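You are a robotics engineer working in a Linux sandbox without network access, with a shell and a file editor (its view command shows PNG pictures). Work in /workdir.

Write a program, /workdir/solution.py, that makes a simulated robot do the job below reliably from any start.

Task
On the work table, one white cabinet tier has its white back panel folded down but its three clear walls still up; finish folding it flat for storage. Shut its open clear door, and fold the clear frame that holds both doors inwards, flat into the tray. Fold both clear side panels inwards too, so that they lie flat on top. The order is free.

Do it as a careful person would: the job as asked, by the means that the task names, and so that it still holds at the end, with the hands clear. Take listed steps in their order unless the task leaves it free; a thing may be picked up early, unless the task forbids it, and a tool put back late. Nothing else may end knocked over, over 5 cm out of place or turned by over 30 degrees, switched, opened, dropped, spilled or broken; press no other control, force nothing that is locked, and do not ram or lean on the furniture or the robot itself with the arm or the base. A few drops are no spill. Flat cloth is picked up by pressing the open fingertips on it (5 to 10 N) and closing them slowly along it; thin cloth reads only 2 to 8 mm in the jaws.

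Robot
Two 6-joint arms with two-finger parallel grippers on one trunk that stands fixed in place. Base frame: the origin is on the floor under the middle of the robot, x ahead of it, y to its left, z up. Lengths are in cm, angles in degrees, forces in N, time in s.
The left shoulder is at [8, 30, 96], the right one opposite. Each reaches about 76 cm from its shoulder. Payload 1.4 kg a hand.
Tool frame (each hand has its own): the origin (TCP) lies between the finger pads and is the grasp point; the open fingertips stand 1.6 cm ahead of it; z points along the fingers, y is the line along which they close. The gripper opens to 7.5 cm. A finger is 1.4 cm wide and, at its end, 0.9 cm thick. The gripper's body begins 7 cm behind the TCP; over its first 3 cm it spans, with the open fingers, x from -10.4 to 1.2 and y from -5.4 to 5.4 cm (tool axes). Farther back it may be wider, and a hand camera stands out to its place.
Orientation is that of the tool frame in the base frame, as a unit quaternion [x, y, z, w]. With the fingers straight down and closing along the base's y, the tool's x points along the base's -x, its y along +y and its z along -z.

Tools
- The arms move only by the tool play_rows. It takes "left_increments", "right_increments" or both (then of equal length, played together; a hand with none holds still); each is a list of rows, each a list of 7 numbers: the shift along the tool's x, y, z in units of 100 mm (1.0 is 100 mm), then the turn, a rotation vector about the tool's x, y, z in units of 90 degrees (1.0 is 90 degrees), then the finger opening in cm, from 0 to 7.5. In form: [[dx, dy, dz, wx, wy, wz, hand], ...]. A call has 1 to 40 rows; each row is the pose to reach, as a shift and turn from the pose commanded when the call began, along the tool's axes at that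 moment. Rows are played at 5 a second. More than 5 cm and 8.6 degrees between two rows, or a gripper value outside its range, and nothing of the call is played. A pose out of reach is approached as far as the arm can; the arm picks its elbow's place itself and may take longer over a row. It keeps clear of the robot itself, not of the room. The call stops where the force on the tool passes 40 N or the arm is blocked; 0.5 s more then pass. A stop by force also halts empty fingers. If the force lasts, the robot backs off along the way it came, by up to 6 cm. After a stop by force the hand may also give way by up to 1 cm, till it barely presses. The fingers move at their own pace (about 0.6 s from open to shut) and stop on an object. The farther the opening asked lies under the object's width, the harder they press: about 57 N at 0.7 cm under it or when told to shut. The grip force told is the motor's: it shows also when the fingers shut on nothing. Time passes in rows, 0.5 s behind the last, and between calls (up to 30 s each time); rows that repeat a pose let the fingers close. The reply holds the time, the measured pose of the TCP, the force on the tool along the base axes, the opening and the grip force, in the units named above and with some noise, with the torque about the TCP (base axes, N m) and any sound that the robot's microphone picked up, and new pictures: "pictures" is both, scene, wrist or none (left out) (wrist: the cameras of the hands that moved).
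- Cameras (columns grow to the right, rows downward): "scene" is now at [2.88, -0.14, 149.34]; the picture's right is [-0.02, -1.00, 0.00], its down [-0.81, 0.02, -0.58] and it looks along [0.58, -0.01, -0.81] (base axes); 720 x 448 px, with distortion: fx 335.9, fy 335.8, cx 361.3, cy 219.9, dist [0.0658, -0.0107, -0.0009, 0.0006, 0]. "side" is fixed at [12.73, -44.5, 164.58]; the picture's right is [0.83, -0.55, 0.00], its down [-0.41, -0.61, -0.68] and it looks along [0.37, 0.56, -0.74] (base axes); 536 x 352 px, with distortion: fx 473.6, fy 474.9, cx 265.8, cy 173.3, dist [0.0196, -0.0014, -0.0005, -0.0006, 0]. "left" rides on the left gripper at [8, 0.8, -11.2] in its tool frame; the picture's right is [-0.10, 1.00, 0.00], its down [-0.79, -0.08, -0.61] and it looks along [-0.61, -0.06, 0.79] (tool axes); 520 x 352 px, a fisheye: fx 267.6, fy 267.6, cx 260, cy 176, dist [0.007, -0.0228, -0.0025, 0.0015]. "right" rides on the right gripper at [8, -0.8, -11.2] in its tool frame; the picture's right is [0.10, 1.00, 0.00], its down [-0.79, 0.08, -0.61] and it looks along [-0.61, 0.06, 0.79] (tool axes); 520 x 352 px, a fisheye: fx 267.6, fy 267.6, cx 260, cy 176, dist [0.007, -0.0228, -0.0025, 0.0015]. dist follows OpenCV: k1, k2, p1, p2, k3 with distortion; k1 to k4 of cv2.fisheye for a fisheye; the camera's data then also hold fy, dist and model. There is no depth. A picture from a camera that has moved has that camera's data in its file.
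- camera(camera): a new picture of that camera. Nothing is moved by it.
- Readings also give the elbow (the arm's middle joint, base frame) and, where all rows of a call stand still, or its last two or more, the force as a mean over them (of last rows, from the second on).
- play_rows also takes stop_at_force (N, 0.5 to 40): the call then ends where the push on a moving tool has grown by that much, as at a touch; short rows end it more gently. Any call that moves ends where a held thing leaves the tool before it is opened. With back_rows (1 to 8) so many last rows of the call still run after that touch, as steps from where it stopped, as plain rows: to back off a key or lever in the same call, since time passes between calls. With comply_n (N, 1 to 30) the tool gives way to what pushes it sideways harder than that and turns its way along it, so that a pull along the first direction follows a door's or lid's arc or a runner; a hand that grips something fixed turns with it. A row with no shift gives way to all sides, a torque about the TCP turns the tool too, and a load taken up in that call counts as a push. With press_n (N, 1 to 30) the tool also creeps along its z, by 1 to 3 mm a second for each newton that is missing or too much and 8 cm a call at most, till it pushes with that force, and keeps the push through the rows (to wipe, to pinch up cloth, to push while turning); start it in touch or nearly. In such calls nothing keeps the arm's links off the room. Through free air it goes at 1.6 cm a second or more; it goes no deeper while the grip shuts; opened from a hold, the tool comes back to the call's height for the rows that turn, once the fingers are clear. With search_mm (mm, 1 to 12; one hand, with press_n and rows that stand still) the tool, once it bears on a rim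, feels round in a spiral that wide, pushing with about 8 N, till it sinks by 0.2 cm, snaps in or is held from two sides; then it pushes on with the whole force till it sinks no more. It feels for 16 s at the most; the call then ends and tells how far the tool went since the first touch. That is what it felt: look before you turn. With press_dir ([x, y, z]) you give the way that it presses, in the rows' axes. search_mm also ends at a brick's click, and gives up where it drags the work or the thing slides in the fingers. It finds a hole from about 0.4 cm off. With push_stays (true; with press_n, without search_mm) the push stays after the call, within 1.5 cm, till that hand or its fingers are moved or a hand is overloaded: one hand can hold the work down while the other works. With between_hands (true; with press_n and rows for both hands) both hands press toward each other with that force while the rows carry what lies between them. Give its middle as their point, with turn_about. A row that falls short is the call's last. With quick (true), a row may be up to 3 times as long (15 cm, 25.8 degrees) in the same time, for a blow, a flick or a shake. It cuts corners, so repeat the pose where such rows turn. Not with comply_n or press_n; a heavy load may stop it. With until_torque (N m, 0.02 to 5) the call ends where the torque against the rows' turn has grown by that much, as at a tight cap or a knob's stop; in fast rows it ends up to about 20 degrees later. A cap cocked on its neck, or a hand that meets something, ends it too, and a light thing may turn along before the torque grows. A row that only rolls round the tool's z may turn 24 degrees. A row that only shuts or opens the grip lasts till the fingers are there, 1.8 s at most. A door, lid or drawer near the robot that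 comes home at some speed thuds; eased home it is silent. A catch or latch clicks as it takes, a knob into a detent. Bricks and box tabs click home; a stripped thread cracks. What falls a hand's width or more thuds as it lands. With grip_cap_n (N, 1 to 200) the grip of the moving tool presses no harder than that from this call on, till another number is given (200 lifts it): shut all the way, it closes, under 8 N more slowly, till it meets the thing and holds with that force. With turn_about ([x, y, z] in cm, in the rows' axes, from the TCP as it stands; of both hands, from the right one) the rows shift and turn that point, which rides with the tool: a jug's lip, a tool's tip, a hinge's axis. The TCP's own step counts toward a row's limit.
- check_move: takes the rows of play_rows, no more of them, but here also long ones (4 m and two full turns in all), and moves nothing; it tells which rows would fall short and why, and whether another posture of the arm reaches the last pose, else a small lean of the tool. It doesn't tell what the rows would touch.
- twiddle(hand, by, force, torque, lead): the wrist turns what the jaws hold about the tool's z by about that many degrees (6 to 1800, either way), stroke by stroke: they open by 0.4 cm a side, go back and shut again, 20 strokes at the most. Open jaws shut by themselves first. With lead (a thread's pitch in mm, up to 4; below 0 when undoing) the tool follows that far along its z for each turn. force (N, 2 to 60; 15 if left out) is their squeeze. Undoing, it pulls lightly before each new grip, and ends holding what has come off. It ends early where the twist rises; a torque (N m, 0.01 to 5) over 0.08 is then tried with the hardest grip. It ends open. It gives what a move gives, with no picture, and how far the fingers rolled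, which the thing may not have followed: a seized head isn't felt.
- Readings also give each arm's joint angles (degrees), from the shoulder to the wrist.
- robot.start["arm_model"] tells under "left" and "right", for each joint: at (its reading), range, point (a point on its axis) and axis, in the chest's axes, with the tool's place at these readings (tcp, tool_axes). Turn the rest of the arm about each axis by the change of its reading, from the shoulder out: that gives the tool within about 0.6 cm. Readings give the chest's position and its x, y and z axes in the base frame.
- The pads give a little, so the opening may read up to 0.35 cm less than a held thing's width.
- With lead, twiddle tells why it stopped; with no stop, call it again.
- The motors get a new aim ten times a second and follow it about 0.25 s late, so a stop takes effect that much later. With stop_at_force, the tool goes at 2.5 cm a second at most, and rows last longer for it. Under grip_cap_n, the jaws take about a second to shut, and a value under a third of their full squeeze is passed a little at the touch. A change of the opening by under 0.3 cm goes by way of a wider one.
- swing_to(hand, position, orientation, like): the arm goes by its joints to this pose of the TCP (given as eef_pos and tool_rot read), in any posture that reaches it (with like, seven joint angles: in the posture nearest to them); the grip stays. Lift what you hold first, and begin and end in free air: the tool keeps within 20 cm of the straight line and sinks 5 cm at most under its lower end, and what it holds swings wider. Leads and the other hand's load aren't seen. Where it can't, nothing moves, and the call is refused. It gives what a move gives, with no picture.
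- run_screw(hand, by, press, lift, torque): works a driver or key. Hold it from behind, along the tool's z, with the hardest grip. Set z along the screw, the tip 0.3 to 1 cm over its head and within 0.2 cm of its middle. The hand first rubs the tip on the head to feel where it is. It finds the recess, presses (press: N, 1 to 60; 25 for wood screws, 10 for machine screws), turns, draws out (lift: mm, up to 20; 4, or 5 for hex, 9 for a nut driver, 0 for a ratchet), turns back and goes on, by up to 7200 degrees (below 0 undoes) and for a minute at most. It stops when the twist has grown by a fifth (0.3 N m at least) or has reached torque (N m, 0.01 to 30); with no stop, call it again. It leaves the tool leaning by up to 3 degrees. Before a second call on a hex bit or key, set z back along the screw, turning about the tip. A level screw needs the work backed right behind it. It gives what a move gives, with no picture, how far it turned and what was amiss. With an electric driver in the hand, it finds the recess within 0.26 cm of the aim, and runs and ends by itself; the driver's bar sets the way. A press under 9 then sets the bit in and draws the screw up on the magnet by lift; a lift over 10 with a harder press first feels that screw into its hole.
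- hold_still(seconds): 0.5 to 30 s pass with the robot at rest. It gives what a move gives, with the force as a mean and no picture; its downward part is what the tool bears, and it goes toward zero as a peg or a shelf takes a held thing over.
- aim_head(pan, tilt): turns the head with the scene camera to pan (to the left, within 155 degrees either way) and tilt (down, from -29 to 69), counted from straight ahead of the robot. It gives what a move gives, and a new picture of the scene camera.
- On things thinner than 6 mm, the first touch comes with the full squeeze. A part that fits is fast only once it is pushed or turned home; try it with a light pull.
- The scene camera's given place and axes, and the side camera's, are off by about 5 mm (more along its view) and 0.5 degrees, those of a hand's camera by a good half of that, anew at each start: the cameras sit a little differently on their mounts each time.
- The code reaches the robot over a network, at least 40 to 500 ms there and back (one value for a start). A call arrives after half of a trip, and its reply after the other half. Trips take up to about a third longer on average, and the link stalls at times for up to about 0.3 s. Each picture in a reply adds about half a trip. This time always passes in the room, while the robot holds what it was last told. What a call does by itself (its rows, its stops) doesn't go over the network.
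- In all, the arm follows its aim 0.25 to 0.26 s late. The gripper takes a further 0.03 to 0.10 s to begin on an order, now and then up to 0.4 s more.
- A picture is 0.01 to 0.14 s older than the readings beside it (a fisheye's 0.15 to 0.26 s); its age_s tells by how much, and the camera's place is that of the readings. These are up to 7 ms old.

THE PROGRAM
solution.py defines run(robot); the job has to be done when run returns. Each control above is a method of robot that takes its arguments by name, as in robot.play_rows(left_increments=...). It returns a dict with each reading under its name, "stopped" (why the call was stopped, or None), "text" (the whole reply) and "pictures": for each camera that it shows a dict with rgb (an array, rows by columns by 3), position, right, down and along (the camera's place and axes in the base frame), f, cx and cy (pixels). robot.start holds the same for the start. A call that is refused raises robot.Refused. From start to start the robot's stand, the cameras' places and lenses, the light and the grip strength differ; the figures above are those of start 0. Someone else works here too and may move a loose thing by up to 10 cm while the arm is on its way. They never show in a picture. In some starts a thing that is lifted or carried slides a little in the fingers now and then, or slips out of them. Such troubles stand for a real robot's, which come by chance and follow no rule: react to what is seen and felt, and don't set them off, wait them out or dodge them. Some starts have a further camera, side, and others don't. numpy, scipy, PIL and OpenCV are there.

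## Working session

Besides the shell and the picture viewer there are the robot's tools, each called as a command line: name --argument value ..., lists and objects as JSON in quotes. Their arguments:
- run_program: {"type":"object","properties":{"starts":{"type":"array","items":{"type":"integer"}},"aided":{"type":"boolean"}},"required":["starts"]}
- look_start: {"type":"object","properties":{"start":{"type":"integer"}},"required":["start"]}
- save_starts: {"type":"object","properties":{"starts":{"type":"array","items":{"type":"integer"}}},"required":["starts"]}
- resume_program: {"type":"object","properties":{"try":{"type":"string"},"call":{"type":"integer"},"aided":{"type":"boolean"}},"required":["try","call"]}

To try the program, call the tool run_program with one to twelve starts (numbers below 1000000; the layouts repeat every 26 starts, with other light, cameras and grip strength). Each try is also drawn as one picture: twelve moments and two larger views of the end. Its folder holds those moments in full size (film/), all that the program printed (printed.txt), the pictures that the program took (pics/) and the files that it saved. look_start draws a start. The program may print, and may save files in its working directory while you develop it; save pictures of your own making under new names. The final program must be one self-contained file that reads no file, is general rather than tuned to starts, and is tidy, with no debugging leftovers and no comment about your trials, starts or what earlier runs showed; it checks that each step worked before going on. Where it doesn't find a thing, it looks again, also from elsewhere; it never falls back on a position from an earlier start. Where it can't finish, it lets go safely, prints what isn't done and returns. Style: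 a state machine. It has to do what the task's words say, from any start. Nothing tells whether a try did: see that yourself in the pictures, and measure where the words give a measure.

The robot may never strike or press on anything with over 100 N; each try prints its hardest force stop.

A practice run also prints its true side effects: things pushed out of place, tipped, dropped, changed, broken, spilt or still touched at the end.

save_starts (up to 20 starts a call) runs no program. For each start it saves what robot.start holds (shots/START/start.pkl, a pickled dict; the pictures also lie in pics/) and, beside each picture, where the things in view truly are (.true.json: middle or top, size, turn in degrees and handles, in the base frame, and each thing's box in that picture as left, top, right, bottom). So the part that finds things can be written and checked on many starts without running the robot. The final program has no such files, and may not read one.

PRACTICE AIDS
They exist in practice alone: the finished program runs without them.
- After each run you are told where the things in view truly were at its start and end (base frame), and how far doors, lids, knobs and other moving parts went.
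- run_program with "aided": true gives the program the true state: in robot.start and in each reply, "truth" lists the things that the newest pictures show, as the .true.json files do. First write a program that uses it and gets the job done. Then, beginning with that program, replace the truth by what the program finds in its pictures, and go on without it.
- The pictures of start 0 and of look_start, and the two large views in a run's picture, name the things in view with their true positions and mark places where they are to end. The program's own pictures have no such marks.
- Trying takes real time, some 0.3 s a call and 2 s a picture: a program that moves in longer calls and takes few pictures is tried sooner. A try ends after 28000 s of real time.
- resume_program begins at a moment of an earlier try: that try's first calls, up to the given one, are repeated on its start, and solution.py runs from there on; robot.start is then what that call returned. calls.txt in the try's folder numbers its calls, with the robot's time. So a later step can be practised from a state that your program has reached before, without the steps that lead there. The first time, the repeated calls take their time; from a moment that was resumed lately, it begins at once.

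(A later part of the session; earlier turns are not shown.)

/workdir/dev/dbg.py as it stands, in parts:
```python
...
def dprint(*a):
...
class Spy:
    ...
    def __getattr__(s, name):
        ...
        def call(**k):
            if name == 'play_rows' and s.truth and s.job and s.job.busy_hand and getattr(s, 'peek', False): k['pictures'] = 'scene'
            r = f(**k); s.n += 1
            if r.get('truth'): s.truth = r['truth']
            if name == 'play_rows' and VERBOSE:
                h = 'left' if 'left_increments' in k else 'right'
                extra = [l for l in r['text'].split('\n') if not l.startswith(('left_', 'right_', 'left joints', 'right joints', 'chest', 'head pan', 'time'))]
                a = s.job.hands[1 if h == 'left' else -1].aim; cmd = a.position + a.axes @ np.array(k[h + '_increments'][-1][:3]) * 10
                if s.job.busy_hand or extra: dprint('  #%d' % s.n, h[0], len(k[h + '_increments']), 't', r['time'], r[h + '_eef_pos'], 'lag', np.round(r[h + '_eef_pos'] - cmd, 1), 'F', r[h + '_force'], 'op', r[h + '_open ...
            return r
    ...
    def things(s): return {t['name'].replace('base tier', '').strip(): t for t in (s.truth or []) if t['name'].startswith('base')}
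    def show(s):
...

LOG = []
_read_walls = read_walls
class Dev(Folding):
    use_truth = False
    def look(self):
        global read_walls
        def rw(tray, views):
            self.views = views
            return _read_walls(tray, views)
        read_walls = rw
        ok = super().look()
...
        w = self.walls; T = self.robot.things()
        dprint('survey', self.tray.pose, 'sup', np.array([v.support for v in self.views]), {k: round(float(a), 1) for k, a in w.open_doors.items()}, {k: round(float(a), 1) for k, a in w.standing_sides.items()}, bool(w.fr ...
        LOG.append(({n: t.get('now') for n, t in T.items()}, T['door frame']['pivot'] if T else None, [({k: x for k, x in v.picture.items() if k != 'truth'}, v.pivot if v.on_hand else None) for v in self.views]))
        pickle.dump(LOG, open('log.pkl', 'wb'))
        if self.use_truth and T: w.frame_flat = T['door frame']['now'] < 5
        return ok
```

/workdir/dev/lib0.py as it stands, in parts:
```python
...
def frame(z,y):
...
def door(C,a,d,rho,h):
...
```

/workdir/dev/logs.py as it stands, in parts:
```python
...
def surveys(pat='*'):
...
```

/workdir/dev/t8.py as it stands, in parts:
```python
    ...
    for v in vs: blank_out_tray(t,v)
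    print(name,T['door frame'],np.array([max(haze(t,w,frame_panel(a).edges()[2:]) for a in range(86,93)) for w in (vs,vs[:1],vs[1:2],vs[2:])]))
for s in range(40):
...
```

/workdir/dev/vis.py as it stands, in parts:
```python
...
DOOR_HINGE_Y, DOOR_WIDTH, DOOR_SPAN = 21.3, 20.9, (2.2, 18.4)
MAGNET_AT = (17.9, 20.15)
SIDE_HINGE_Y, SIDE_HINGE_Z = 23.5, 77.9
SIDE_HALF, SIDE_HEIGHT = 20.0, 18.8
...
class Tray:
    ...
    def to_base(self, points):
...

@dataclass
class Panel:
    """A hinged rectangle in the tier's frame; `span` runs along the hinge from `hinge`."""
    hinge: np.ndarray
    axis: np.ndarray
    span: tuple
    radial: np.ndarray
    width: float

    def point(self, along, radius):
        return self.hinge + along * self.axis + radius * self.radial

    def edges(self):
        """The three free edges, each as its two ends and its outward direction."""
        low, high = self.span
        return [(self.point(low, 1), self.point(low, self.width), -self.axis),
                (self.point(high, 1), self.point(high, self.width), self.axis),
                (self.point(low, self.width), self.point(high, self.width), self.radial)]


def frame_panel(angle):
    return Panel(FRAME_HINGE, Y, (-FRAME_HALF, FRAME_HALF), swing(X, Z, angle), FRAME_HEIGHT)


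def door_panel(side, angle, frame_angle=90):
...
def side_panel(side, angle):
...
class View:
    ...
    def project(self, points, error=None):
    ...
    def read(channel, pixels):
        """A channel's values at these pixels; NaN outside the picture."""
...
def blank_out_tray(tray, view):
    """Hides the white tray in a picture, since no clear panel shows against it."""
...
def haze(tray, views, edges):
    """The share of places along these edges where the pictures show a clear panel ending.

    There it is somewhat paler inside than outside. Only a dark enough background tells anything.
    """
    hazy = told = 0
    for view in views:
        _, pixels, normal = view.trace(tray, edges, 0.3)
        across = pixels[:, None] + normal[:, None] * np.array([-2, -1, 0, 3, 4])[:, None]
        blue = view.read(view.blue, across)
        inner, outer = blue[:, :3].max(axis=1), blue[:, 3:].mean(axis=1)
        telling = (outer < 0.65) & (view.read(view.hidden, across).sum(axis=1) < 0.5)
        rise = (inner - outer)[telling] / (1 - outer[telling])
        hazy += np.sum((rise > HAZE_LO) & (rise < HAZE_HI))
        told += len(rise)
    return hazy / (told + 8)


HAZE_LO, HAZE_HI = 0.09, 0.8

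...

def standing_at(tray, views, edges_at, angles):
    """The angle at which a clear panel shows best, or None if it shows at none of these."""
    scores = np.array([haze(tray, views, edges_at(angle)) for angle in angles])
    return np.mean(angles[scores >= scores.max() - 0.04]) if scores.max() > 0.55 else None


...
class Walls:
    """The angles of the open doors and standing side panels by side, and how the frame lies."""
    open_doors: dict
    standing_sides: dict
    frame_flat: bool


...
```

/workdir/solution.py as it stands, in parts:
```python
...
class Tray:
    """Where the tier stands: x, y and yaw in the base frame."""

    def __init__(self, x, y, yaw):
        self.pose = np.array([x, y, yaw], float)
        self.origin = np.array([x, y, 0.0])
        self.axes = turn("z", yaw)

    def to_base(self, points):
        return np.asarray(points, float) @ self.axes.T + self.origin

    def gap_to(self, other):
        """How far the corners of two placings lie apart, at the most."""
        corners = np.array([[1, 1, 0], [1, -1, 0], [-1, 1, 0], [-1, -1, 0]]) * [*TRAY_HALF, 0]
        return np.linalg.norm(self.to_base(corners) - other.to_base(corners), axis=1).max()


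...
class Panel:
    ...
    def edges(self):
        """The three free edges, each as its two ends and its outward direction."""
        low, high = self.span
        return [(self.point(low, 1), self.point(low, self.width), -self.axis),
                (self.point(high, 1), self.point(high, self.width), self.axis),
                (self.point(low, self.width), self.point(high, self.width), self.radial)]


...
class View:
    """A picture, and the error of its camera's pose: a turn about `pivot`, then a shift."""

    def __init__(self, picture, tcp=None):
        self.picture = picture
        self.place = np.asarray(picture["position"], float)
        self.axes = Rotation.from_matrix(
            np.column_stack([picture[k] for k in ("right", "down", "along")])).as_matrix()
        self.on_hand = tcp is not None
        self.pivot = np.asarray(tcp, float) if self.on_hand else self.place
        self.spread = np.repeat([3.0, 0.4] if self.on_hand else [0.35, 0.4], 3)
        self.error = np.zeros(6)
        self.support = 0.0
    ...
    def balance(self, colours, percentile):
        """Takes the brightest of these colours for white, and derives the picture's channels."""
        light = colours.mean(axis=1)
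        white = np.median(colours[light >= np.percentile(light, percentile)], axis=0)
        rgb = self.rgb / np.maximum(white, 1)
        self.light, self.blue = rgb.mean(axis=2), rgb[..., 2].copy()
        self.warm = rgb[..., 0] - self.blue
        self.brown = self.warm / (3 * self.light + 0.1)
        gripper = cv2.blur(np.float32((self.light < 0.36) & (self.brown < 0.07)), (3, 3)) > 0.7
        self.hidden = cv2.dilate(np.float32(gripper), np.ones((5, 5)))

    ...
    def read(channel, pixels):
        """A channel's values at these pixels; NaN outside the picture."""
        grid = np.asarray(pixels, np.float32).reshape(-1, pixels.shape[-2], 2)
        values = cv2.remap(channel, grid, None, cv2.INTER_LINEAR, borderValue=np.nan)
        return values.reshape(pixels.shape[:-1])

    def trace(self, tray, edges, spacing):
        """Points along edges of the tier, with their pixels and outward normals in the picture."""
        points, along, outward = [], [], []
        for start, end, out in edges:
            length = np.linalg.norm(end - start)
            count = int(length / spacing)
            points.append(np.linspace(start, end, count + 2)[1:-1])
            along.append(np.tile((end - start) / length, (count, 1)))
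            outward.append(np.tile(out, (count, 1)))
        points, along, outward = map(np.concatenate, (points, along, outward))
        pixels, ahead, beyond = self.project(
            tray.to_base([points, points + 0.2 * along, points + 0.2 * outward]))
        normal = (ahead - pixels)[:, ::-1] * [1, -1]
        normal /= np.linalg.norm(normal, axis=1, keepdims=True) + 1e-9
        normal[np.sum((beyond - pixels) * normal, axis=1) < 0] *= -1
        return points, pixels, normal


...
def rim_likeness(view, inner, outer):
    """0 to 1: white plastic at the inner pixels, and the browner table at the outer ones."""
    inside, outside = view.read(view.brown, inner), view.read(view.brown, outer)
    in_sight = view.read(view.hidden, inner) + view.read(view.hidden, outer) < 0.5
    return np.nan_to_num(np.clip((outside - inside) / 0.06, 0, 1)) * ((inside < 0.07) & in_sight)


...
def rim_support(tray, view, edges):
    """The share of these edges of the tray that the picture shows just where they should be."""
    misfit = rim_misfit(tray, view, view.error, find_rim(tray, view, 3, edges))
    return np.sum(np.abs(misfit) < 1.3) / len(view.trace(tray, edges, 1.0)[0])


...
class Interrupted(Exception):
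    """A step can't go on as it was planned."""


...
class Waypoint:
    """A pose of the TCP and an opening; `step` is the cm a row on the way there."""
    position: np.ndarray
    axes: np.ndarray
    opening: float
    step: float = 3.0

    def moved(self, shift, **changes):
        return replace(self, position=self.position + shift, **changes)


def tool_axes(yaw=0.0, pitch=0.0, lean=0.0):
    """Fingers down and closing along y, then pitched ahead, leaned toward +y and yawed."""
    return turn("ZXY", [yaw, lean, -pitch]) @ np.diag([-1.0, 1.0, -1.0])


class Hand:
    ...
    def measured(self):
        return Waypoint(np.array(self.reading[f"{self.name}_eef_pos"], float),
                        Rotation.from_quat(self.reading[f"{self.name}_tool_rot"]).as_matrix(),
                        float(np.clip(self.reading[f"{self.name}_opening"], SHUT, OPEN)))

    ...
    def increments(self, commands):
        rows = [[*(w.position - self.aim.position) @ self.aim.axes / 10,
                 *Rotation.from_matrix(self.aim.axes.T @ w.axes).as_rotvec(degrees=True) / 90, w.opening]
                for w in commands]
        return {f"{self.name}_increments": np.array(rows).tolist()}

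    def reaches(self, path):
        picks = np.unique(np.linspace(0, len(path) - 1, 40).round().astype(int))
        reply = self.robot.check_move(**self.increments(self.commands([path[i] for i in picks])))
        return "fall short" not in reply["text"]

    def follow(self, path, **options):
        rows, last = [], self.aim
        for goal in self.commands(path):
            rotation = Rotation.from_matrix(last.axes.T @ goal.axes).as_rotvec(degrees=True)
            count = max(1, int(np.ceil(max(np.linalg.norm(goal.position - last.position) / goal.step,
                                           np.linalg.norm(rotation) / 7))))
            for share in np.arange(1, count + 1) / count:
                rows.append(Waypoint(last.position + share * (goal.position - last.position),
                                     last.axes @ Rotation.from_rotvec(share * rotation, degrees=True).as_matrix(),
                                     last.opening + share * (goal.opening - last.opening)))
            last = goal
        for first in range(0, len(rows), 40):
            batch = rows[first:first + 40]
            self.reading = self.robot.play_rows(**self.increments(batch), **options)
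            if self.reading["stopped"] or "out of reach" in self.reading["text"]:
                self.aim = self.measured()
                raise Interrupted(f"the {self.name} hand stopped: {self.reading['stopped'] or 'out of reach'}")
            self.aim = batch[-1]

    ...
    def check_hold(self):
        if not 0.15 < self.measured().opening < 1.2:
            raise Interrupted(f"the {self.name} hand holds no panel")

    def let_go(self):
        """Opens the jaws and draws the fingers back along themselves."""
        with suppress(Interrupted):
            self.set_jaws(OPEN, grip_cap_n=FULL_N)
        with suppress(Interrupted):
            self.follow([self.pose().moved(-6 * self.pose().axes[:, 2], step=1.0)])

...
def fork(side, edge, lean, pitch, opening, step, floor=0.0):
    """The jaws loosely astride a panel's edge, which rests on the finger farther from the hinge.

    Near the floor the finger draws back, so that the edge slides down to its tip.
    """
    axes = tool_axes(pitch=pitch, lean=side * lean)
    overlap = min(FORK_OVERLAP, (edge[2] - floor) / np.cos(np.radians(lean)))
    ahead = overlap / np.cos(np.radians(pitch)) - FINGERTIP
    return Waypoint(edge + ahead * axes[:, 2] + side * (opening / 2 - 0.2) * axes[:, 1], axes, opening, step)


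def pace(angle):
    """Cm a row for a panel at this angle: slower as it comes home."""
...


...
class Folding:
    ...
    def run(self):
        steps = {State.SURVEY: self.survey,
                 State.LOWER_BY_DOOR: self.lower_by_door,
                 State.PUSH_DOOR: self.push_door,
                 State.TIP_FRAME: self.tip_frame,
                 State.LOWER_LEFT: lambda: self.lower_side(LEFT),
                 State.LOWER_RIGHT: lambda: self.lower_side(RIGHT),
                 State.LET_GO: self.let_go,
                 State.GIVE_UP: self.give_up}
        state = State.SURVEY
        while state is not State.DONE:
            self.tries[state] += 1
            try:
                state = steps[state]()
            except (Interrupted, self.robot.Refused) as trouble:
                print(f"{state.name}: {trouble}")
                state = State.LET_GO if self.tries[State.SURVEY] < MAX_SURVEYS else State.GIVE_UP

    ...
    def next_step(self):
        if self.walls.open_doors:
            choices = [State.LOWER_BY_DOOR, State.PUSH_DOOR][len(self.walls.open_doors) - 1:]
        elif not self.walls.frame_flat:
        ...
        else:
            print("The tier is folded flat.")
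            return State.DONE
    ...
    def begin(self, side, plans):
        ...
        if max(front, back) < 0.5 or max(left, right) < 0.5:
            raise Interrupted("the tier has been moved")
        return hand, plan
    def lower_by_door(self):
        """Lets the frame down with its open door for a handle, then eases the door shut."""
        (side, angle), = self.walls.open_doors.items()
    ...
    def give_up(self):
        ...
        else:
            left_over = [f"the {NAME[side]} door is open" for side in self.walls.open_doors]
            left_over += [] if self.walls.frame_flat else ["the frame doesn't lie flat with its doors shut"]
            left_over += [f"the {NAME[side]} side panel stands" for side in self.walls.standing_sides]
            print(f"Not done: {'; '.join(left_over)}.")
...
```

```bash
cd /workdir/dev; python3 - <<'E'
s=open('vis.py').read()
a=s.index('HAZE_LO, HAZE_HI ='); b=s.index('def standing_at')
s=s[:a]+'''def rim_darkness(tray, view, door):
    """By how many percent a shut door's notched rim is darker than its pane, at its faintest stretch."""
    slack = np.arange(-0.45, 0.46, 0.15)
    slack_along, slack_across = (grid.reshape(-1, 1) for grid in np.meshgrid(slack, slack))

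    def light(along, depth):
        points = door.point((NOTCH_AT + along + slack_along)[..., None],
                            (DOOR_HINGE_Y - depth + slack_across)[..., None])
        return view.read(view.light, view.project(tray.to_base(points)))

    darkness = []
    for low, high in ((-6.5, -2.5), (-1, 1), (2.5, 4.5), (4.5, 6.8)):
        along = np.linspace(low, high, 12)
        depth = np.sqrt(np.maximum(NOTCH_RADIUS ** 2 - along ** 2, 0.75 ** 2))
        beside = light(along, depth + 1.2)
        if low < 0 < high:
            beside = np.minimum(beside, light(along, depth - 1.3))
        darkness.append(np.median(1 - light(along, depth) / beside, axis=1))
    return 100 * np.nan_to_num(np.min(darkness, axis=0)).max()


'''+s[b:]
s=s.replace("(rise > HAZE_LO) & (rise < HAZE_HI)","(rise > 0.09) & (rise < 0.8)")
s=s.replace("MAGNET_AT = (17.9, 20.15)\n","NOTCH_AT, NOTCH_RADIUS = 10.25, 1.75\n")
a=s.index('@dataclass\nclass Walls')
s=s[:a]+'''@dataclass
class Walls:
    """What the pictures show; open doors and standing side panels with their angles, by side."""
    open_doors: dict
    standing_sides: dict
    frame_stands: bool
    doors_lie_shut: bool


def read_walls(tray, views):
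    """Reads the walls from the head's view, which comes first, and those of the hands."""
    for view in views:
        blank_out_tray(tray, view)
    doors, sides = {}, {}
    for side in (LEFT, RIGHT):
        doors[side] = standing_at(tray, views, lambda a: door_panel(side, a).edges(), np.arange(12, 131))
        sides[side] = standing_at(tray, views, lambda a: side_panel(side, a).edges(), np.arange(30, 94))
    doors, sides = ({s: a for s, a in found.items() if a is not None} for found in (doors, sides))
    lying = min(rim_darkness(tray, views[0], door_panel(side, 0, 0)) for side in (LEFT, RIGHT))
    upright = max(rim_darkness(tray, views[0], door_panel(side, 0, frame_angle))
                  for side in (LEFT, RIGHT) for frame_angle in range(76, 92, 2))
    frame_stands = bool(doors) or upright > max(lying, 1.5)
    return Walls(doors, sides, frame_stands, lying > 1.2 and not frame_stands)
'''
open('vis.py','w').write(s)
E
cat > t9.py <<'E'
from logs import *
import sys
R={k:[] for k in ('door+','door-','side+','side-','lie+','lie-','up+','up-')}; A=[]
for name,T,t,vs in surveys(sys.argv[1]):
    for v in vs: blank_out_tray(t,v)
    flat=T['door frame']<5
    for s,n in ((1,'left'),(-1,'right')):
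        h=max(haze(t,vs,door_panel(s,a).edges()) for a in range(12,131,1)); R['door+' if T.get(n+' door',0)>10 else 'door-'].append((h,name))
        h=max(haze(t,vs,side_panel(s,a).edges()) for a in range(30,94)); R['side+' if T.get(n+' side panel',0)>10 else 'side-'].append((h,name))
    R['lie+' if flat else 'lie-'].append((min(rim_darkness(t,vs[0],door_panel(s,0,0)) for s in (1,-1)),name))
    R['up-' if flat else 'up+'].append((max(rim_darkness(t,vs[0],door_panel(s,0,f)) for s in (1,-1) for f in range(76,92,2)),name))
for k,v in R.items():
    v=sorted(v,reverse=k[-1]=='-'); print(k,len(v),' '.join('%.2f(%s)'%(a,n[4:]) for a,n in v[:5]))
E
python3 t9.py '00[78]*'
```

```text
door+ 5 0.84(start2.0) 0.91(start33.0) 0.93(start7.0) 0.93(start0.0) 0.93(start4.0)
door- 35 0.46(start0.1) 0.44(start0.3) 0.41(start0.2) 0.37(start7.1) 0.33(start0.3)
side+ 25 0.71(start7.1) 0.71(start7.2) 0.72(start2.1) 0.74(start7.0) 0.74(start0.1)
side- 15 0.17(start7.3) 0.15(start0.3) 0.15(start33.3) 0.14(start33.2) 0.14(start2.3)
lie+ 15 2.64(start7.2) 2.77(start4.2) 2.83(start7.1) 2.94(start4.1) 2.98(start4.3)
lie- 5 -0.28(start2.0) -1.93(start33.0) -1.98(start7.0) -2.09(start4.0) -3.68(start0.0)
up+ 5 3.48(start7.0) 4.89(start4.0) 6.49(start33.0) 7.03(start2.0) 7.56(start0.0)
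up- 15 6.13(start0.1) 6.06(start0.3) 5.85(start0.2) 4.88(start2.1) 4.82(start2.3)
```

```bash
cd /workdir/dev; cat > main.py <<'E'
"""Folds a cabinet tier flat: the door frame with its open door first, then both side panels.

The tier is found by fitting its tray's outline to the pictures of the head and both hands. Each
panel is taken between the jaws and let down slowly, and a new look checks the result.
Lengths are in cm and angles in degrees.
"""
from collections import Counter
from contextlib import suppress
from dataclasses import dataclass, replace
from enum import Enum, auto

import cv2
import numpy as np
from scipy.optimize import least_squares
from scipy.spatial.transform import Rotation

LEFT, RIGHT = 1, -1
NAME = {LEFT: "left", RIGHT: "right"}
X, Y, Z = np.eye(3)


# ---------------------------------------------------------------- the tier

# Its frame: origin on the floor under the tray's middle, x from the doors to the back, y to the
# left. A wall lies flat at 0 and stands at 90; a door is shut at 0.
TABLE_Z, FOLDED_DOORS_Z, RIM_Z = 75.0, 77.1, 78.8
TRAY_HALF = np.array([21.0, 24.3])
FRAME_HINGE, FRAME_HALF, FRAME_HEIGHT = np.array([-20.1, 0.0, 76.8]), 23.0, 19.9
DOOR_HINGE_Y, DOOR_WIDTH, DOOR_SPAN = 21.3, 20.9, (2.2, 18.4)
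NOTCH_AT, NOTCH_RADIUS = 10.25, 1.75
SIDE_HINGE_Y, SIDE_HINGE_Z, SIDE_HALF, SIDE_HEIGHT = 23.5, 77.9, 20.0, 18.8


def turn(axes, degrees):
    return Rotation.from_euler(axes, degrees, degrees=True).as_matrix()


def turn_by(rotation_vector):
    return Rotation.from_rotvec(rotation_vector, degrees=True).as_matrix()


def turn_between(axes, other):
    """The rotation vector, in the first axes, that leads to the other axes."""
    return Rotation.from_matrix(axes.T @ other).as_rotvec(degrees=True)


def swing(start, toward, degrees):
    """The unit vector `start`, turned toward a unit vector square to it."""
    return np.cos(np.radians(degrees)) * start + np.sin(np.radians(degrees)) * toward


class Tray:
    """Where the tier stands: x, y and yaw in the base frame."""

    def __init__(self, x, y, yaw):
        self.pose = np.array([x, y, yaw], float)
        self.origin = np.array([x, y, 0.0])
        self.axes = turn("z", yaw)

    def to_base(self, points):
        return np.asarray(points, float) @ self.axes.T + self.origin


@dataclass
class Panel:
    """A hinged rectangle in the tier's frame; `span` runs along the hinge's axis."""
    hinge: np.ndarray
    axis: np.ndarray
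    span: tuple
    radial: np.ndarray
    width: float

    def point(self, along, radius):
        return self.hinge + along * self.axis + radius * self.radial

    def edges(self):
        """The three free edges, each as its two ends and its outward direction."""
        low, high = self.span
        return [(self.point(low, 1), self.point(low, self.width), -self.axis),
                (self.point(high, 1), self.point(high, self.width), self.axis),
                (self.point(low, self.width), self.point(high, self.width), self.radial)]


def frame_panel(angle):
    return Panel(FRAME_HINGE, Y, (-FRAME_HALF, FRAME_HALF), swing(X, Z, angle), FRAME_HEIGHT)


def door_panel(side, angle, frame_angle=90):
    radial = swing(-side * Y, swing(Z, -X, frame_angle), angle)
    return Panel(FRAME_HINGE + side * DOOR_HINGE_Y * Y, swing(X, Z, frame_angle), DOOR_SPAN,
                 radial, DOOR_WIDTH)


def side_panel(side, angle):
    return Panel(side * SIDE_HINGE_Y * Y + SIDE_HINGE_Z * Z, X, (-SIDE_HALF, SIDE_HALF),
                 swing(-side * Y, Z, angle), SIDE_HEIGHT)


def tray_edges():
    """The tray's outline from in front: the front wall's foot, then the back, left and right rims."""
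    x, y = TRAY_HALF
    edges = [([-x, 1 - y, TABLE_Z], [-x, y - 1, TABLE_Z], -X - Z),
             ([x, 1 - y, RIM_Z], [x, y - 1, RIM_Z], X),
             ([1 - x, y, RIM_Z], [x - 1, y, RIM_Z], Y),
             ([1 - x, -y, RIM_Z], [x - 1, -y, RIM_Z], -Y)]
    return [(np.array(start), np.array(end), outward) for start, end, outward in edges]


# ---------------------------------------------------------------- finding the tray

class View:
    """A picture, and the error of its camera's pose: a turn about `pivot`, then a shift.

    A hand's camera errs together with its hand, so its pivot is the TCP.
    """

    def __init__(self, picture, tcp=None):
        self.picture = picture
        self.place = np.asarray(picture["position"], float)
        self.axes = Rotation.from_matrix(
            np.column_stack([picture[key] for key in ("right", "down", "along")])).as_matrix()
        self.pivot = self.place if tcp is None else tcp
        self.error = np.zeros(6)
        self.likely_error = np.repeat([0.35, 0.4] if tcp is None else [3.0, 0.4], 3)
        self.rgb = cv2.GaussianBlur(np.asarray(picture["rgb"], np.float32), (0, 0), 0.7)
        self.balance(self.rgb[::4, ::4].reshape(-1, 3), 92)

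    def balance(self, colours, percentile):
        """Takes the brightest of these colours for white, and derives the picture's channels."""
        light = colours.mean(axis=1)
        white = np.median(colours[light >= np.percentile(light, percentile)], axis=0)
        rgb = self.rgb / np.maximum(white, 1)
        self.light, self.blue = rgb.mean(axis=2), rgb[..., 2].copy()
        self.warm = rgb[..., 0] - self.blue
        self.brown = self.warm / (3 * self.light + 0.1)
        black = cv2.blur(np.float32((self.light < 0.36) & (self.brown < 0.07)), (3, 3)) > 0.7
        self.gripper = cv2.dilate(np.float32(black), np.ones((5, 5)))

    def project(self, points, error=None):
        error = self.error if error is None else error
        twist = turn_by(error[:3])
        place = self.pivot + twist @ (self.place - self.pivot) + error[3:]
        x, y, z = np.moveaxis((points - place) @ (twist @ self.axes), -1, 0)
        lens = self.picture
        k = np.append(lens.get("dist", []), np.zeros(5))
        if lens.get("model") == "fisheye":
            radius = np.hypot(x, y) + 1e-9
            t = np.arctan2(radius, z)
            scale = t * np.polyval([k[3], k[2], k[1], k[0], 1], np.minimum(t * t, 2.5)) / radius
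            u, v = x * scale, y * scale
        else:
            x, y = x / np.maximum(z, 1e-3), y / np.maximum(z, 1e-3)
            r2 = np.minimum(x * x + y * y, 3.0)
            scale = np.polyval([k[4], k[1], k[0], 1], r2)
            u = x * scale + 2 * k[2] * x * y + k[3] * (r2 + 2 * x * x)
            v = y * scale + 2 * k[3] * x * y + k[2] * (r2 + 2 * y * y)
        return np.stack([lens["cx"] + lens["f"] * u, lens["cy"] + lens.get("fy", lens["f"]) * v], -1)

    def trace(self, tray, edges, spacing):
        """Points along edges of the tier, with their pixels and outward normals in the picture."""
        points, along, outward = [], [], []
        for start, end, out in edges:
            length = np.linalg.norm(end - start)
            count = int(length / spacing)
            points.append(np.linspace(start, end, count + 2)[1:-1])
            along.append(np.tile((end - start) / length, (count, 1)))
            outward.append(np.tile(out, (count, 1)))
        points, along, outward = map(np.concatenate, (points, along, outward))
        pixels, ahead, beyond = self.project(
            tray.to_base([points, points + 0.2 * along, points + 0.2 * outward]))
        normal = (ahead - pixels)[:, ::-1] * [1, -1]
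        normal /= np.linalg.norm(normal, axis=1, keepdims=True) + 1e-9
        normal[np.sum((beyond - pixels) * normal, axis=1) < 0] *= -1
        return points, pixels, normal


def sample(channel, pixels):
    """A channel's values at these pixels; NaN outside the picture."""
    grid = np.asarray(pixels, np.float32).reshape(-1, pixels.shape[-2], 2)
    values = cv2.remap(channel, grid, None, cv2.INTER_LINEAR, borderValue=np.nan)
    return values.reshape(pixels.shape[:-1])


def tray_candidates(view):
    """Rough placings of the white rectangles of the tray's size on the table, nearest first."""
    xs, ys = np.arange(10, 125, 0.5), np.arange(-90, 90, 0.5)
    plane = np.stack(np.broadcast_arrays(xs[:, None], ys[None, :], FOLDED_DOORS_Z), -1)
    pixels = view.project(plane)
    brown, light = (np.nan_to_num(sample(channel, pixels)) for channel in (view.brown, view.light))
    pale = np.float32((brown < 0.04) & (light > 0.55))
    wood = np.float32(np.clip((brown - 0.03) / 0.04, 0, 1))
    offsets = np.stack(np.meshgrid(*[np.arange(-40, 40.1, 0.5)] * 2, indexing="ij"), -1)
    best, best_yaw = np.zeros(pale.shape), np.zeros(pale.shape)
    for yaw in range(-36, 37, 3):
        beyond = (np.abs(offsets @ turn("z", yaw)[:2, :2]) - TRAY_HALF - [1.5, 0.6]).max(axis=-1)
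        inside, ring = np.float32(beyond < 0), np.float32((beyond > 0) & (beyond < 2))
        score = (cv2.filter2D(pale, -1, inside / inside.sum()) ** 3
                 * cv2.filter2D(wood, -1, ring / ring.sum()))
        best_yaw[score > best] = yaw
        best = np.maximum(best, score)
    found = []
    while best.max() > 0.2 and len(found) < 4:
        i, j = np.unravel_index(best.argmax(), best.shape)
        found.append(Tray(xs[i] - 0.5, ys[j], best_yaw[i, j]))
        best[np.hypot(xs[:, None] - xs[i], ys[None, :] - ys[j]) < 35] = 0
    return sorted(found, key=lambda tray: np.linalg.norm(tray.origin))


def outline_likeness(view, inner, outer):
    """0 to 1: white plastic at the inner pixels, and the browner table at the outer ones."""
    inside, outside = sample(view.brown, inner), sample(view.brown, outer)
    in_sight = sample(view.gripper, inner) + sample(view.gripper, outer) < 0.5
    return np.nan_to_num(np.clip((outside - inside) / 0.06, 0, 1)) * ((inside < 0.07) & in_sight)


def align_hand_view(tray, view):
    """Sets the turn of a hand's camera that lays the tray's outline on its picture, roughly."""
    floor = np.meshgrid(np.linspace(-16, 16, 15), np.linspace(-19, 19, 15), [FOLDED_DOORS_Z])
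    pixels = view.project(tray.to_base(np.stack(floor, -1).reshape(-1, 3)))
    colours = np.column_stack([sample(channel, pixels) for channel in cv2.split(view.rgb)])
    colours = colours[np.isfinite(colours[:, 0])]
    if len(colours) > 20:
        view.balance(colours, 60)
    points, pixels, normal = view.trace(tray, tray_edges(), 1.5)
    slopes = np.stack([view.project(tray.to_base(points), error) - pixels for error in np.eye(6)[:3]])
    turns = np.stack(np.meshgrid(*[np.arange(-9, 9.1, 1.0)] * 3), -1).reshape(-1, 3)
    moved = pixels + np.tensordot(turns, slopes, 1)
    score = sum(outline_likeness(view, moved - gap * normal, moved + gap * normal) for gap in (3, 7))
    view.error[:3] = turns[np.argmax(score.mean(axis=1) - 0.0008 * (turns ** 2).sum(axis=1))]


def find_outline(tray, view, edges, reach):
    """Points of these edges of the tray, where they show within `reach` pixels, and their normals."""
    points, pixels, normal = view.trace(tray, edges, 1.0)
    offsets = np.arange(-reach, reach + 0.1, 0.25)
    out = normal[:, None]
    spots = pixels[:, None] + out * offsets[:, None]
    rise = np.nan_to_num(sample(view.warm, spots + out) - sample(view.warm, spots - out))
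    alike = outline_likeness(view, spots - 2 * out, spots + 2 * out) > 0.3
    rows, pick = np.arange(len(points)), np.argmax(rise * alike, axis=1)
    good = alike[rows, pick] & (pick > 0) & (pick < len(offsets) - 1)
    return points[good], spots[rows, pick][good], normal[good]


def outline_misfit(tray, view, error, outline):
    points, spots, normal = outline
    return np.sum((view.project(tray.to_base(points), error) - spots) * normal, axis=1)


def support(tray, view, edges):
    """The share of these edges of the tray that the picture shows just where they should be."""
    misfit = outline_misfit(tray, view, view.error, find_outline(tray, view, edges, 3))
    return np.sum(np.abs(misfit) < 1.3) / len(view.trace(tray, edges, 1.0)[0])


def fit_tray(tray, views):
    """Fits the tray's placing and the cameras' errors together."""
    for reach in (8, 5, 3):
        outlines = [find_outline(tray, view, tray_edges(), reach) for view in views]

        def misfit(x):
            parts = [0.01 * (x[:3] - tray.pose)]
            for view, error, outline in zip(views, x[3:].reshape(-1, 6), outlines):
                off = outline_misfit(Tray(*x[:3]), view, error, outline) / (0.2 * reach)
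                parts += [0.6 * np.sign(off) * np.sqrt(np.log1p(off ** 2)), error / view.likely_error]
            return np.concatenate(parts)

        x = least_squares(misfit, np.concatenate([tray.pose] + [v.error for v in views]), max_nfev=30).x
        tray = Tray(*x[:3])
        for view, error in zip(views, x[3:].reshape(-1, 6)):
            view.error = error
    return tray


# ---------------------------------------------------------------- reading the clear walls

def blind_mask(tray, view):
    """Where no clear panel's edge can show: behind a gripper, and against the white tray."""
    corners = TRAY_HALF * [[1, 1], [1, -1], [-1, -1], [-1, 1]]
    ring = np.linspace(corners, np.roll(corners, 1, axis=0), 12).reshape(-1, 2)
    points = np.concatenate([np.insert(ring, 2, z, axis=1) for z in (TABLE_Z, RIM_Z)])
    hull = cv2.convexHull(view.project(tray.to_base(points)).round().astype(np.int32))
    mask = cv2.fillConvexPoly(view.gripper.copy(), hull, 1.0)
    return cv2.polylines(mask, [hull], True, 1.0, 3)


def haze(tray, views, masks, panel):
    """The share of a clear panel's edges at which the pictures are a little paler inside than out."""
    hazy = telling = 0
    for view, mask in zip(views, masks):
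        _, pixels, normal = view.trace(tray, panel.edges(), 0.3)
        across = pixels[:, None] + normal[:, None] * np.array([-2, -1, 0, 3, 4])[:, None]
        blue = sample(view.blue, across)
        inner, outer = blue[:, :3].max(axis=1), blue[:, 3:].mean(axis=1)
        dark_behind = (outer < 0.65) & (sample(mask, across).sum(axis=1) < 0.5)
        rise = (inner - outer)[dark_behind] / (1 - outer[dark_behind])
        hazy += np.sum((rise > 0.09) & (rise < 0.8))
        telling += len(rise)
    return hazy / (telling + 8)


def panels_up(tray, views, panel_at, angles, least_haze):
    """By side, the angle at which a panel of this kind shows; sides with none are left out."""
    masks = [blind_mask(tray, view) for view in views]
    found = {}
    for side in (LEFT, RIGHT):
        scores = np.array([haze(tray, views, masks, panel_at(side, angle)) for angle in angles])
        if scores.max() > least_haze:
            found[side] = np.median(angles[scores > scores.max() - 0.04])
    return found


def open_doors(tray, views):
    return panels_up(tray, views, door_panel, np.arange(12, 151), 0.65)


def standing_sides(tray, views):
    return panels_up(tray, views, side_panel, np.arange(30, 94), 0.42)


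def door_rim_darkness(tray, view, door):
    """By how many percent a shut door's notched rim is darker than its pane, where it is faintest."""
    slack_along, slack_across = (grid.reshape(-1, 1) for grid in np.meshgrid(*[np.linspace(-0.45, 0.45, 7)] * 2))

    def light(along, depth):
        points = door.point((NOTCH_AT + along + slack_along)[..., None],
                            (DOOR_HINGE_Y - depth + slack_across)[..., None])
        return sample(view.light, view.project(tray.to_base(points)))

    darkness = []
    for low, high in ((-6.5, -2.5), (-1, 1), (2.5, 4.5), (4.5, 6.8)):
        along = np.linspace(low, high, 12)
        depth = np.sqrt(np.maximum(NOTCH_RADIUS ** 2 - along ** 2, 0.75 ** 2))
        beside = light(along, depth + 1.2)
        if low < 0 < high:
            beside = np.minimum(beside, light(along, depth - 1.3))
        darkness.append(np.median(1 - light(along, depth) / beside, axis=1))
    return 100 * np.nan_to_num(np.min(darkness, axis=0)).max()


def doors_lie_shut(tray, view):
    """Whether both doors show shut in a flat frame, and more clearly than either in a standing one."""
    lying, upright = ([door_rim_darkness(tray, view, door_panel(side, 0, frame_angle))
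                       for side in (LEFT, RIGHT)] for frame_angle in (0, 90))
    return min(lying) > max(1.2, *upright)


# ---------------------------------------------------------------- the arms

FINGERTIP = 1.6
OPEN, SHUT = 7.5, 0.0
PINCH_N, FULL_N, GUARD_N = 10, 200, 30
PARK = np.array([29.0, 33.0, 100.0])


class Interrupted(Exception):
    """A step can't go on as it was planned."""


@dataclass
class Waypoint:
    """A pose of the TCP and an opening; `step` is the cm a row on the way there."""
    position: np.ndarray
    axes: np.ndarray
    opening: float
    step: float = 3.0

    def moved(self, shift, **changes):
        return replace(self, position=self.position + shift, **changes)


def tool_axes(yaw=0.0, pitch=0.0, lean=0.0):
    """Fingers down and closing along y, then pitched ahead, leaned toward +y and yawed."""
    return turn("ZXY", [yaw, lean, -pitch]) @ np.diag([-1.0, 1.0, -1.0])


class Hand:
    """One arm. It tracks its commanded pose, `aim`, and how the true pose differs from that."""

    def __init__(self, robot, side):
        self.robot, self.side, self.name = robot, side, NAME[side]
        self.shift, self.twist = np.zeros(3), np.eye(3)
        self.reading = robot.start
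        self.aim = self.measured()

    def measured(self):
        return Waypoint(np.array(self.reading[f"{self.name}_eef_pos"], float),
                        Rotation.from_quat(self.reading[f"{self.name}_tool_rot"]).as_matrix(),
                        float(np.clip(self.reading[f"{self.name}_opening"], SHUT, OPEN)))

    def pose(self):
        return self.aim.moved(self.shift, axes=self.twist @ self.aim.axes, step=3.0)

    def look(self):
        picture = self.robot.camera(camera=self.name)["pictures"][self.name]
        return View(picture, self.measured().position)

    def calibrate(self, view):
        read = self.measured()
        self.shift = read.position + view.error[3:] - self.aim.position
        self.twist = turn_by(view.error[:3]) @ read.axes @ self.aim.axes.T

    def commands(self, path):
        return [w.moved(-self.shift, axes=self.twist.T @ w.axes) for w in path]

    def increments(self, commands):
        rows = [[*(w.position - self.aim.position) @ self.aim.axes / 10,
                 *turn_between(self.aim.axes, w.axes) / 90, w.opening] for w in commands]
        return {f"{self.name}_increments": np.array(rows).tolist()}

    def reaches(self, path):
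        picks = np.unique(np.linspace(0, len(path) - 1, 40).round().astype(int))
        reply = self.robot.check_move(**self.increments(self.commands([path[i] for i in picks])))
        return "fall short" not in reply["text"]

    def follow(self, path, **options):
        """Moves through these waypoints, and returns all that the robot told on the way."""
        rows, last = [], self.aim
        for goal in self.commands(path):
            shift, rotation = goal.position - last.position, turn_between(last.axes, goal.axes)
            count = int(np.ceil(max(1, np.linalg.norm(shift) / goal.step, np.linalg.norm(rotation) / 7)))
            rows += [Waypoint(last.position + share * shift, last.axes @ turn_by(share * rotation),
                              float(np.interp(share, [0, 1], [last.opening, goal.opening])))
                     for share in np.arange(1, count + 1) / count]
            last = goal
        told = ""
        for first in range(0, len(rows), 40):
            batch = rows[first:first + 40]
            self.reading = self.robot.play_rows(**self.increments(batch), **options)
            told += self.reading["text"]
            if self.reading["stopped"] or "out of reach" in self.reading["text"]:
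                self.aim = self.measured()
                raise Interrupted(f"the {self.name} hand stopped: {self.reading['stopped'] or 'out of reach'}")
            self.aim = batch[-1]
        return told

    def set_jaws(self, opening, force):
        self.follow([replace(self.pose(), opening=opening)] * 3, grip_cap_n=force)

    def check_hold(self):
        if not 0.15 < self.measured().opening < 1.2:
            raise Interrupted(f"the {self.name} hand holds no panel")

    def let_go(self):
        """Opens the jaws and draws the fingers back along themselves."""
        with suppress(Interrupted):
            self.set_jaws(OPEN, FULL_N)
        with suppress(Interrupted):
            self.follow([self.pose().moved(-6 * self.pose().axes[:, 2], step=1.0)])

    def park(self, yaw, pitch):
        """Draws the hand back to the robot, then out to its own side, where it looks at the table."""
        here = self.pose()
        if here.position[0] > PARK[0] + 7:
            near = np.array([PARK[0] + 3, here.position[1] + 3 * self.side, PARK[2]])
            with suppress(Interrupted):
                self.follow([Waypoint(near, tool_axes(pitch=45), here.opening)])
        home = Waypoint(PARK * [1, self.side, 1], tool_axes(-self.side * yaw, pitch), SHUT)
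        self.follow([replace(home, opening=here.opening), home, home])


# ---------------------------------------------------------------- plans

# A plan names the parts of one hand's path, in the tier's frame. "ready" ends short of the tier.
ABOVE_WALLS_Z = 102.0
DOOR_GRIP_HEIGHT, DOOR_GRIP_DEPTH, DOOR_PITCH = 6.0, 1.3, 38.0
FORK_OVERLAP, FORK_FLOOR_Z = 3.3, FOLDED_DOORS_Z + 0.7


def in_base(tray, plan):
    return {part: [replace(w, position=tray.to_base(w.position), axes=tray.axes @ w.axes) for w in path]
            for part, path in plan.items()}


def pace(angle):
    """Cm a row for a panel at this angle: slower as it comes home."""
    return np.interp(angle, [3, 8, 25], [0.2, 0.3, 1.5])


def above(waypoint):
    return waypoint.moved((ABOVE_WALLS_Z - waypoint.position[2]) * Z, step=3.0)


def door_grip(side, frame_angle, door_angle, heading, opening, step):
    """The jaws on a door's free edge, below its notch, turned as for a door open at `heading`.

    They pivot on the edge as the frame goes down, which keeps the wrist within its range.
    """
    edge = door_panel(side, door_angle, frame_angle).point(DOOR_GRIP_HEIGHT, DOOR_WIDTH - 0.5)
    door = door_panel(side, heading, frame_angle)
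    dip = np.interp(frame_angle, [0, 20, 45, 70, 90], [-DOOR_PITCH, -28, -8, 10, 20])
    fingers = swing(-door.radial, -door.axis, dip)
    closing = side * door_panel(side, heading + 90, frame_angle).radial
    axes = np.column_stack([np.cross(closing, fingers), closing, fingers])
    return Waypoint(edge + DOOR_GRIP_DEPTH * fingers, axes, opening, step)


def fork(side, edge, lean, pitch, opening, step):
    """The jaws loosely astride a panel's edge, which rests on the finger farther from the hinge.

    Near the tray's floor that finger draws back, so that the edge slides down to its tip.
    """
    axes = tool_axes(pitch=pitch, lean=side * lean)
    overlap = min(FORK_OVERLAP, (edge[2] - FORK_FLOOR_Z) / np.cos(np.radians(lean)))
    ahead = overlap / np.cos(np.radians(pitch)) - FINGERTIP
    return Waypoint(edge + ahead * axes[:, 2] + side * (opening / 2 - 0.2) * axes[:, 1], axes, opening, step)


def slip_out(side, last):
    """Draws the supporting finger out from under a panel's edge, and lifts the hand."""
    out = last.moved(-2.7 * side * Y, step=0.15)
    return [out, out.moved(4 * Z - X, step=2.0)]


def plan_door_lowering(side, angle, hold):
    """Take the door that is open at `angle`, hold it at `hold`, lower the frame, ease the door shut."""
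    take = [door_grip(side, 90, a, heading, OPEN, 1.5) for a, heading in
            np.linspace([angle, min(angle, hold) - 12], [hold, hold - 3], 5)]
    fold = [door_grip(side, a, hold, hold, SHUT, pace(a - 3)) for a in np.linspace(87, -4, 25)]
    shut = [fork(side, door_panel(side, a, 0).point(DOOR_GRIP_HEIGHT - 1.2, DOOR_WIDTH), 90 - hold,
                 DOOR_PITCH, np.interp(hold - a, [0, 30], [1.2, 5.0]), pace(a))
            for a in np.linspace(hold, 1, 16)]
    return {"ready": [take[0].moved(-7 * take[0].axes[:, 2], step=3.0)], "take": take, "fold": fold,
            "shut": shut[:1] * 2 + shut + slip_out(side, shut[-1])}


def plan_side_lowering(side, angle, along, pitch, lean, lowest):
    """Take the side panel that stands at `angle` by its top edge, and let it down to `lowest`."""
    def at(a, opening):
        return fork(side, side_panel(side, a).point(along, SIDE_HEIGHT), min(lean, 0.75 * (90 - a)),
                    pitch, opening, pace(a))

    astride = replace(at(angle, 0.4), opening=OPEN)
    tipped = replace(at(angle - 3, 0.4), opening=2.5)
    lower = [at(a, np.interp(a, [20, 60], [7.0, 1.6])) for a in np.linspace(angle - 4, lowest, 29)]
    return {"ready": [above(astride.moved(-5 * X))],
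            "take": [astride.moved(-2 * X + 5 * Z), astride] + [tipped] * 3,
            "lower": lower[:1] * 2 + lower + slip_out(side, lower[-1])}


def fingertips_at(point, axes, step):
    return Waypoint(point - FINGERTIP * axes[:, 2], axes, SHUT, step)


def plan_door_push(side, angle, first_pitch):
    """Push the door that is open at `angle` shut, with the fingertips near its top."""
    def at(a, step):
        spot = door_panel(side, a).point(DOOR_SPAN[1] - 3, DOOR_WIDTH - 4)
        axes = tool_axes(-25 * side, np.interp(a, [0, angle + 15], [45, first_pitch]))
        return fingertips_at(spot + 0.8 * door_panel(side, a + 90).radial, axes, step)

    push = [at(a, pace(a)) for a in np.linspace(angle + 15, 0, 16)]
    return {"ready": [above(push[0])], "push": push + [at(18, 1.5)]}


def plan_frame_push(side, pitch):
    """Tip the frame inwards with the fingertips, by its top bar."""
    def at(a, step):
        spot = frame_panel(a).point(6 * side, FRAME_HEIGHT - 2) + 0.6 * frame_panel(a + 90).radial
        return fingertips_at(spot, tool_axes(-15 * side, pitch), step)

    push = [at(104, 1.5)] + [at(a, 0.6) for a in np.linspace(100, 55, 10)]
    return {"ready": [above(push[0])], "push": push}


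# ---------------------------------------------------------------- the job

class State(Enum):
    SURVEY = auto()
    LOWER_BY_DOOR = auto()
    PUSH_DOOR = auto()
    TIP_FRAME = auto()
    LOWER_LEFT = auto()
    LOWER_RIGHT = auto()
    LET_GO = auto()
    GIVE_UP = auto()
    DONE = auto()


@dataclass
class Walls:
    """The open doors and standing side panels with their angles, by side, and how the frame lies."""
    open_doors: dict
    standing_sides: dict
    frame_folded: bool


# The head's pan and tilt, then the yaw and pitch of the parked hands.
VANTAGES = [(0, 52, 38, 25), (0, 43, 30, 35), (22, 50, 45, 30), (-22, 50, 25, 25)]
# Where along a side panel to take it, the hand's pitch and lean, and how far down it goes along.
SIDE_STANCES = [(-15, 40, 36, 0), (-16, 48, 34, 0), (-16, 50, 28, 0), (-17, 55, 20, 55)]
MAX_TRIES, MAX_SURVEYS = 3, 20


class Folding:
    """The state machine. Every step leads back to SURVEY, which finds out what is left to do."""

    def __init__(self, robot):
        self.robot = robot
        self.hands = {side: Hand(robot, side) for side in (LEFT, RIGHT)}
        self.busy_hand = self.tray = self.head_view = self.walls = None
        self.door_clicked_home = False
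        self.tries = Counter()

    def run(self):
        steps = {State.SURVEY: self.survey,
                 State.LOWER_BY_DOOR: self.lower_by_door,
                 State.PUSH_DOOR: self.push_door,
                 State.TIP_FRAME: self.tip_frame,
                 State.LOWER_LEFT: lambda: self.lower_side(LEFT),
                 State.LOWER_RIGHT: lambda: self.lower_side(RIGHT),
                 State.LET_GO: self.let_go,
                 State.GIVE_UP: self.give_up}
        state = State.SURVEY
        while state is not State.DONE:
            self.tries[state] += 1
            try:
                state = steps[state]()
            except (Interrupted, self.robot.Refused) as trouble:
                print(f"{state.name}: {trouble}")
                state = State.LET_GO if self.tries[State.SURVEY] < MAX_SURVEYS else State.GIVE_UP

    def survey(self):
        self.walls = None
        for pan, tilt, yaw, pitch in VANTAGES:
            self.robot.aim_head(pan=pan, tilt=tilt)
            for hand in self.hands.values():
                hand.park(yaw, pitch)
            self.busy_hand = None
            self.robot.hold_still(seconds=0.5)
            if self.look():
                return self.next_step()
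        return State.GIVE_UP

    def head_picture(self):
        return self.robot.camera(camera="scene")["pictures"]["scene"]

    def find_tier(self):
        """At first the tier is the tray with side panels up; later, the one near its last place."""
        picture = self.head_picture()
        for rough in tray_candidates(View(picture)):
            view = View(picture)
            tray = fit_tray(rough, [view])
            if support(tray, view, tray_edges()) < 0.6:
                continue
            if np.linalg.norm(tray.origin - self.tray.origin) < 25 if self.tray else standing_sides(tray, [view]):
                return tray, view
        return None, None

    def look(self):
        """Locates the tier, corrects the hands' poses by it and reads its walls. False if unseen."""
        tray, head_view = self.find_tier()
        if tray is None:
            return False
        hand_views = {hand: hand.look() for hand in self.hands.values()}
        for view in hand_views.values():
            align_hand_view(tray, view)
        self.tray, self.head_view = fit_tray(tray, [head_view, *hand_views.values()]), head_view
        views = [head_view]
        for hand, view in hand_views.items():
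            if support(self.tray, view, tray_edges()) > 0.5:
                hand.calibrate(view)
                views.append(view)
        seen_folded = doors_lie_shut(self.tray, head_view)
        doors = {} if seen_folded else open_doors(self.tray, views)
        self.walls = Walls(doors, standing_sides(self.tray, views),
                           seen_folded or (self.door_clicked_home and not doors))
        return True

    def next_step(self):
        """The frame goes down before the side panels, which lie on top of it."""
        if len(self.walls.open_doors) == 1:
            choices = [State.LOWER_BY_DOOR, State.PUSH_DOOR]
        elif self.walls.open_doors:
            choices = [State.PUSH_DOOR]
        elif not self.walls.frame_folded:
            choices = [State.TIP_FRAME]
        elif self.walls.standing_sides:
            choices = [State.LOWER_LEFT if side == LEFT else State.LOWER_RIGHT
                       for side in self.walls.standing_sides]
        else:
            print("The tier is folded flat.")
            return State.DONE
        return next((state for state in choices if self.tries[state] < MAX_TRIES), State.GIVE_UP)

    def begin(self, side, plans):
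        """Takes the first plan within this hand's reach, gets ready, and checks the tier's place."""
        hand = self.hands[side]
        plans = (in_base(self.tray, plan) for plan in plans)
        plan = next((plan for plan in plans if hand.reaches(sum(plan.values(), []))), None)
        if plan is None:
            raise Interrupted(f"it is out of the {hand.name} hand's reach")
        self.busy_hand = hand
        hand.follow(plan["ready"])
        view = View(self.head_picture())
        view.error = self.head_view.error
        front, back, left, right = (support(self.tray, view, [edge]) for edge in tray_edges())
        if max(front, back) < 0.5 or max(left, right) < 0.5:
            raise Interrupted("the tier has been moved")
        return hand, plan

    def lower_by_door(self):
        """Lets the frame down with its open door for a handle, then eases the door shut."""
        (side, angle), = self.walls.open_doors.items()
        hand, plan = self.begin(-side, (plan_door_lowering(side, angle, hold) for hold in (47, 40, 33)))
        hand.follow(plan["take"], stop_at_force=GUARD_N)
        hand.set_jaws(SHUT, PINCH_N)
        hand.check_hold()
        hand.follow(plan["fold"])
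        hand.check_hold()
        self.door_clicked_home = "click" in hand.follow(plan["shut"], grip_cap_n=FULL_N)
        return State.SURVEY

    def push_door(self):
        side, angle = next(iter(self.walls.open_doors.items()))
        hand, plan = self.begin(side, (plan_door_push(side, angle, pitch) for pitch in (30, 10, -5)))
        hand.follow(plan["push"], stop_at_force=GUARD_N)
        return State.SURVEY

    def tip_frame(self):
        side = LEFT if self.tray.origin[1] >= 0 else RIGHT
        hand, plan = self.begin(side, (plan_frame_push(side, pitch) for pitch in (45, 60, 25)))
        hand.follow(plan["push"], stop_at_force=GUARD_N)
        return State.SURVEY

    def lower_side(self, side):
        """Feels for a side panel between the jaws, then lets it slide down the inner finger."""
        angle = min(self.walls.standing_sides[side], 90)
        hand, plan = self.begin(side, (plan_side_lowering(side, angle, *stance) for stance in SIDE_STANCES))
        hand.follow(plan["take"], stop_at_force=GUARD_N)
        hand.set_jaws(SHUT, PINCH_N)
        hand.check_hold()
        hand.follow(plan["lower"], grip_cap_n=FULL_N)
        return State.SURVEY

    def let_go(self):
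        hand, self.busy_hand = self.busy_hand, None
        if hand:
            hand.let_go()
        return State.SURVEY

    def give_up(self):
        with suppress(Interrupted, self.robot.Refused):
            self.let_go()
            for hand in self.hands.values():
                hand.park(*VANTAGES[0][2:])
        if self.walls is None:
            undone = ["the tier is not in sight, so its folding is unconfirmed"]
        else:
            undone = [f"the {NAME[side]} door is open" for side in self.walls.open_doors]
            undone += [] if self.walls.frame_folded else ["the frame isn't flat with its doors shut"]
            undone += [f"the {NAME[side]} side panel stands" for side in self.walls.standing_sides]
        print(f"Not done: {'; '.join(undone)}.")
        return State.DONE


def run(robot):
    Folding(robot).run()
E
python3 - <<'E'
s=open('dbg.py').read()
a=s.index('LOG = []')
s=s[:a]+'''LOG = []
_fit = fit_tray
def fit_tray(t, views):
    global LAST; LAST = views
    return _fit(t, views)
class Dev(Folding):
    def look(self):
        ok = super().look()
        if not ok: dprint('look failed'); return ok
        w = self.walls; T = self.robot.things(); V = LAST
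        dprint('survey', self.tray.pose, 'sup', np.array([support(self.tray, v, tray_edges()) for v in V]), {k: round(float(a), 1) for k, a in w.open_doors.items()}, {k: round(float(a), 1) for k, a in w.standing_sides.items()}, bool(w.frame_folded), bool(doors_lie_shut(self.tray, V[0])), '|', self.robot.show())
        LOG.append(({n: t.get('now') for n, t in T.items()}, T['door frame']['pivot'] if 'door frame' in T else None, [({k: x for k, x in v.picture.items() if k != 'truth'}, v.pivot if i else None) for i, v in enumerate(V)]))
        pickle.dump(LOG, open('log.pkl', 'wb'))
        return ok
    def next_step(self):
        s = super().next_step(); dprint('->', s.name); return s
'''
open('dbg.py','w').write(s)
E
cat > e7.py <<'E'
def run(robot):
    robot=Spy(robot); job=Dev(robot); robot.job=job
    job.tries[State.LOWER_BY_DOOR]=3
    robot.peek=True
    job.run()
E
cd ..; cat dev/main.py dev/dbg.py dev/e7.py > solution.py; python3 -c "import solution"
```

```text
(no output)
```

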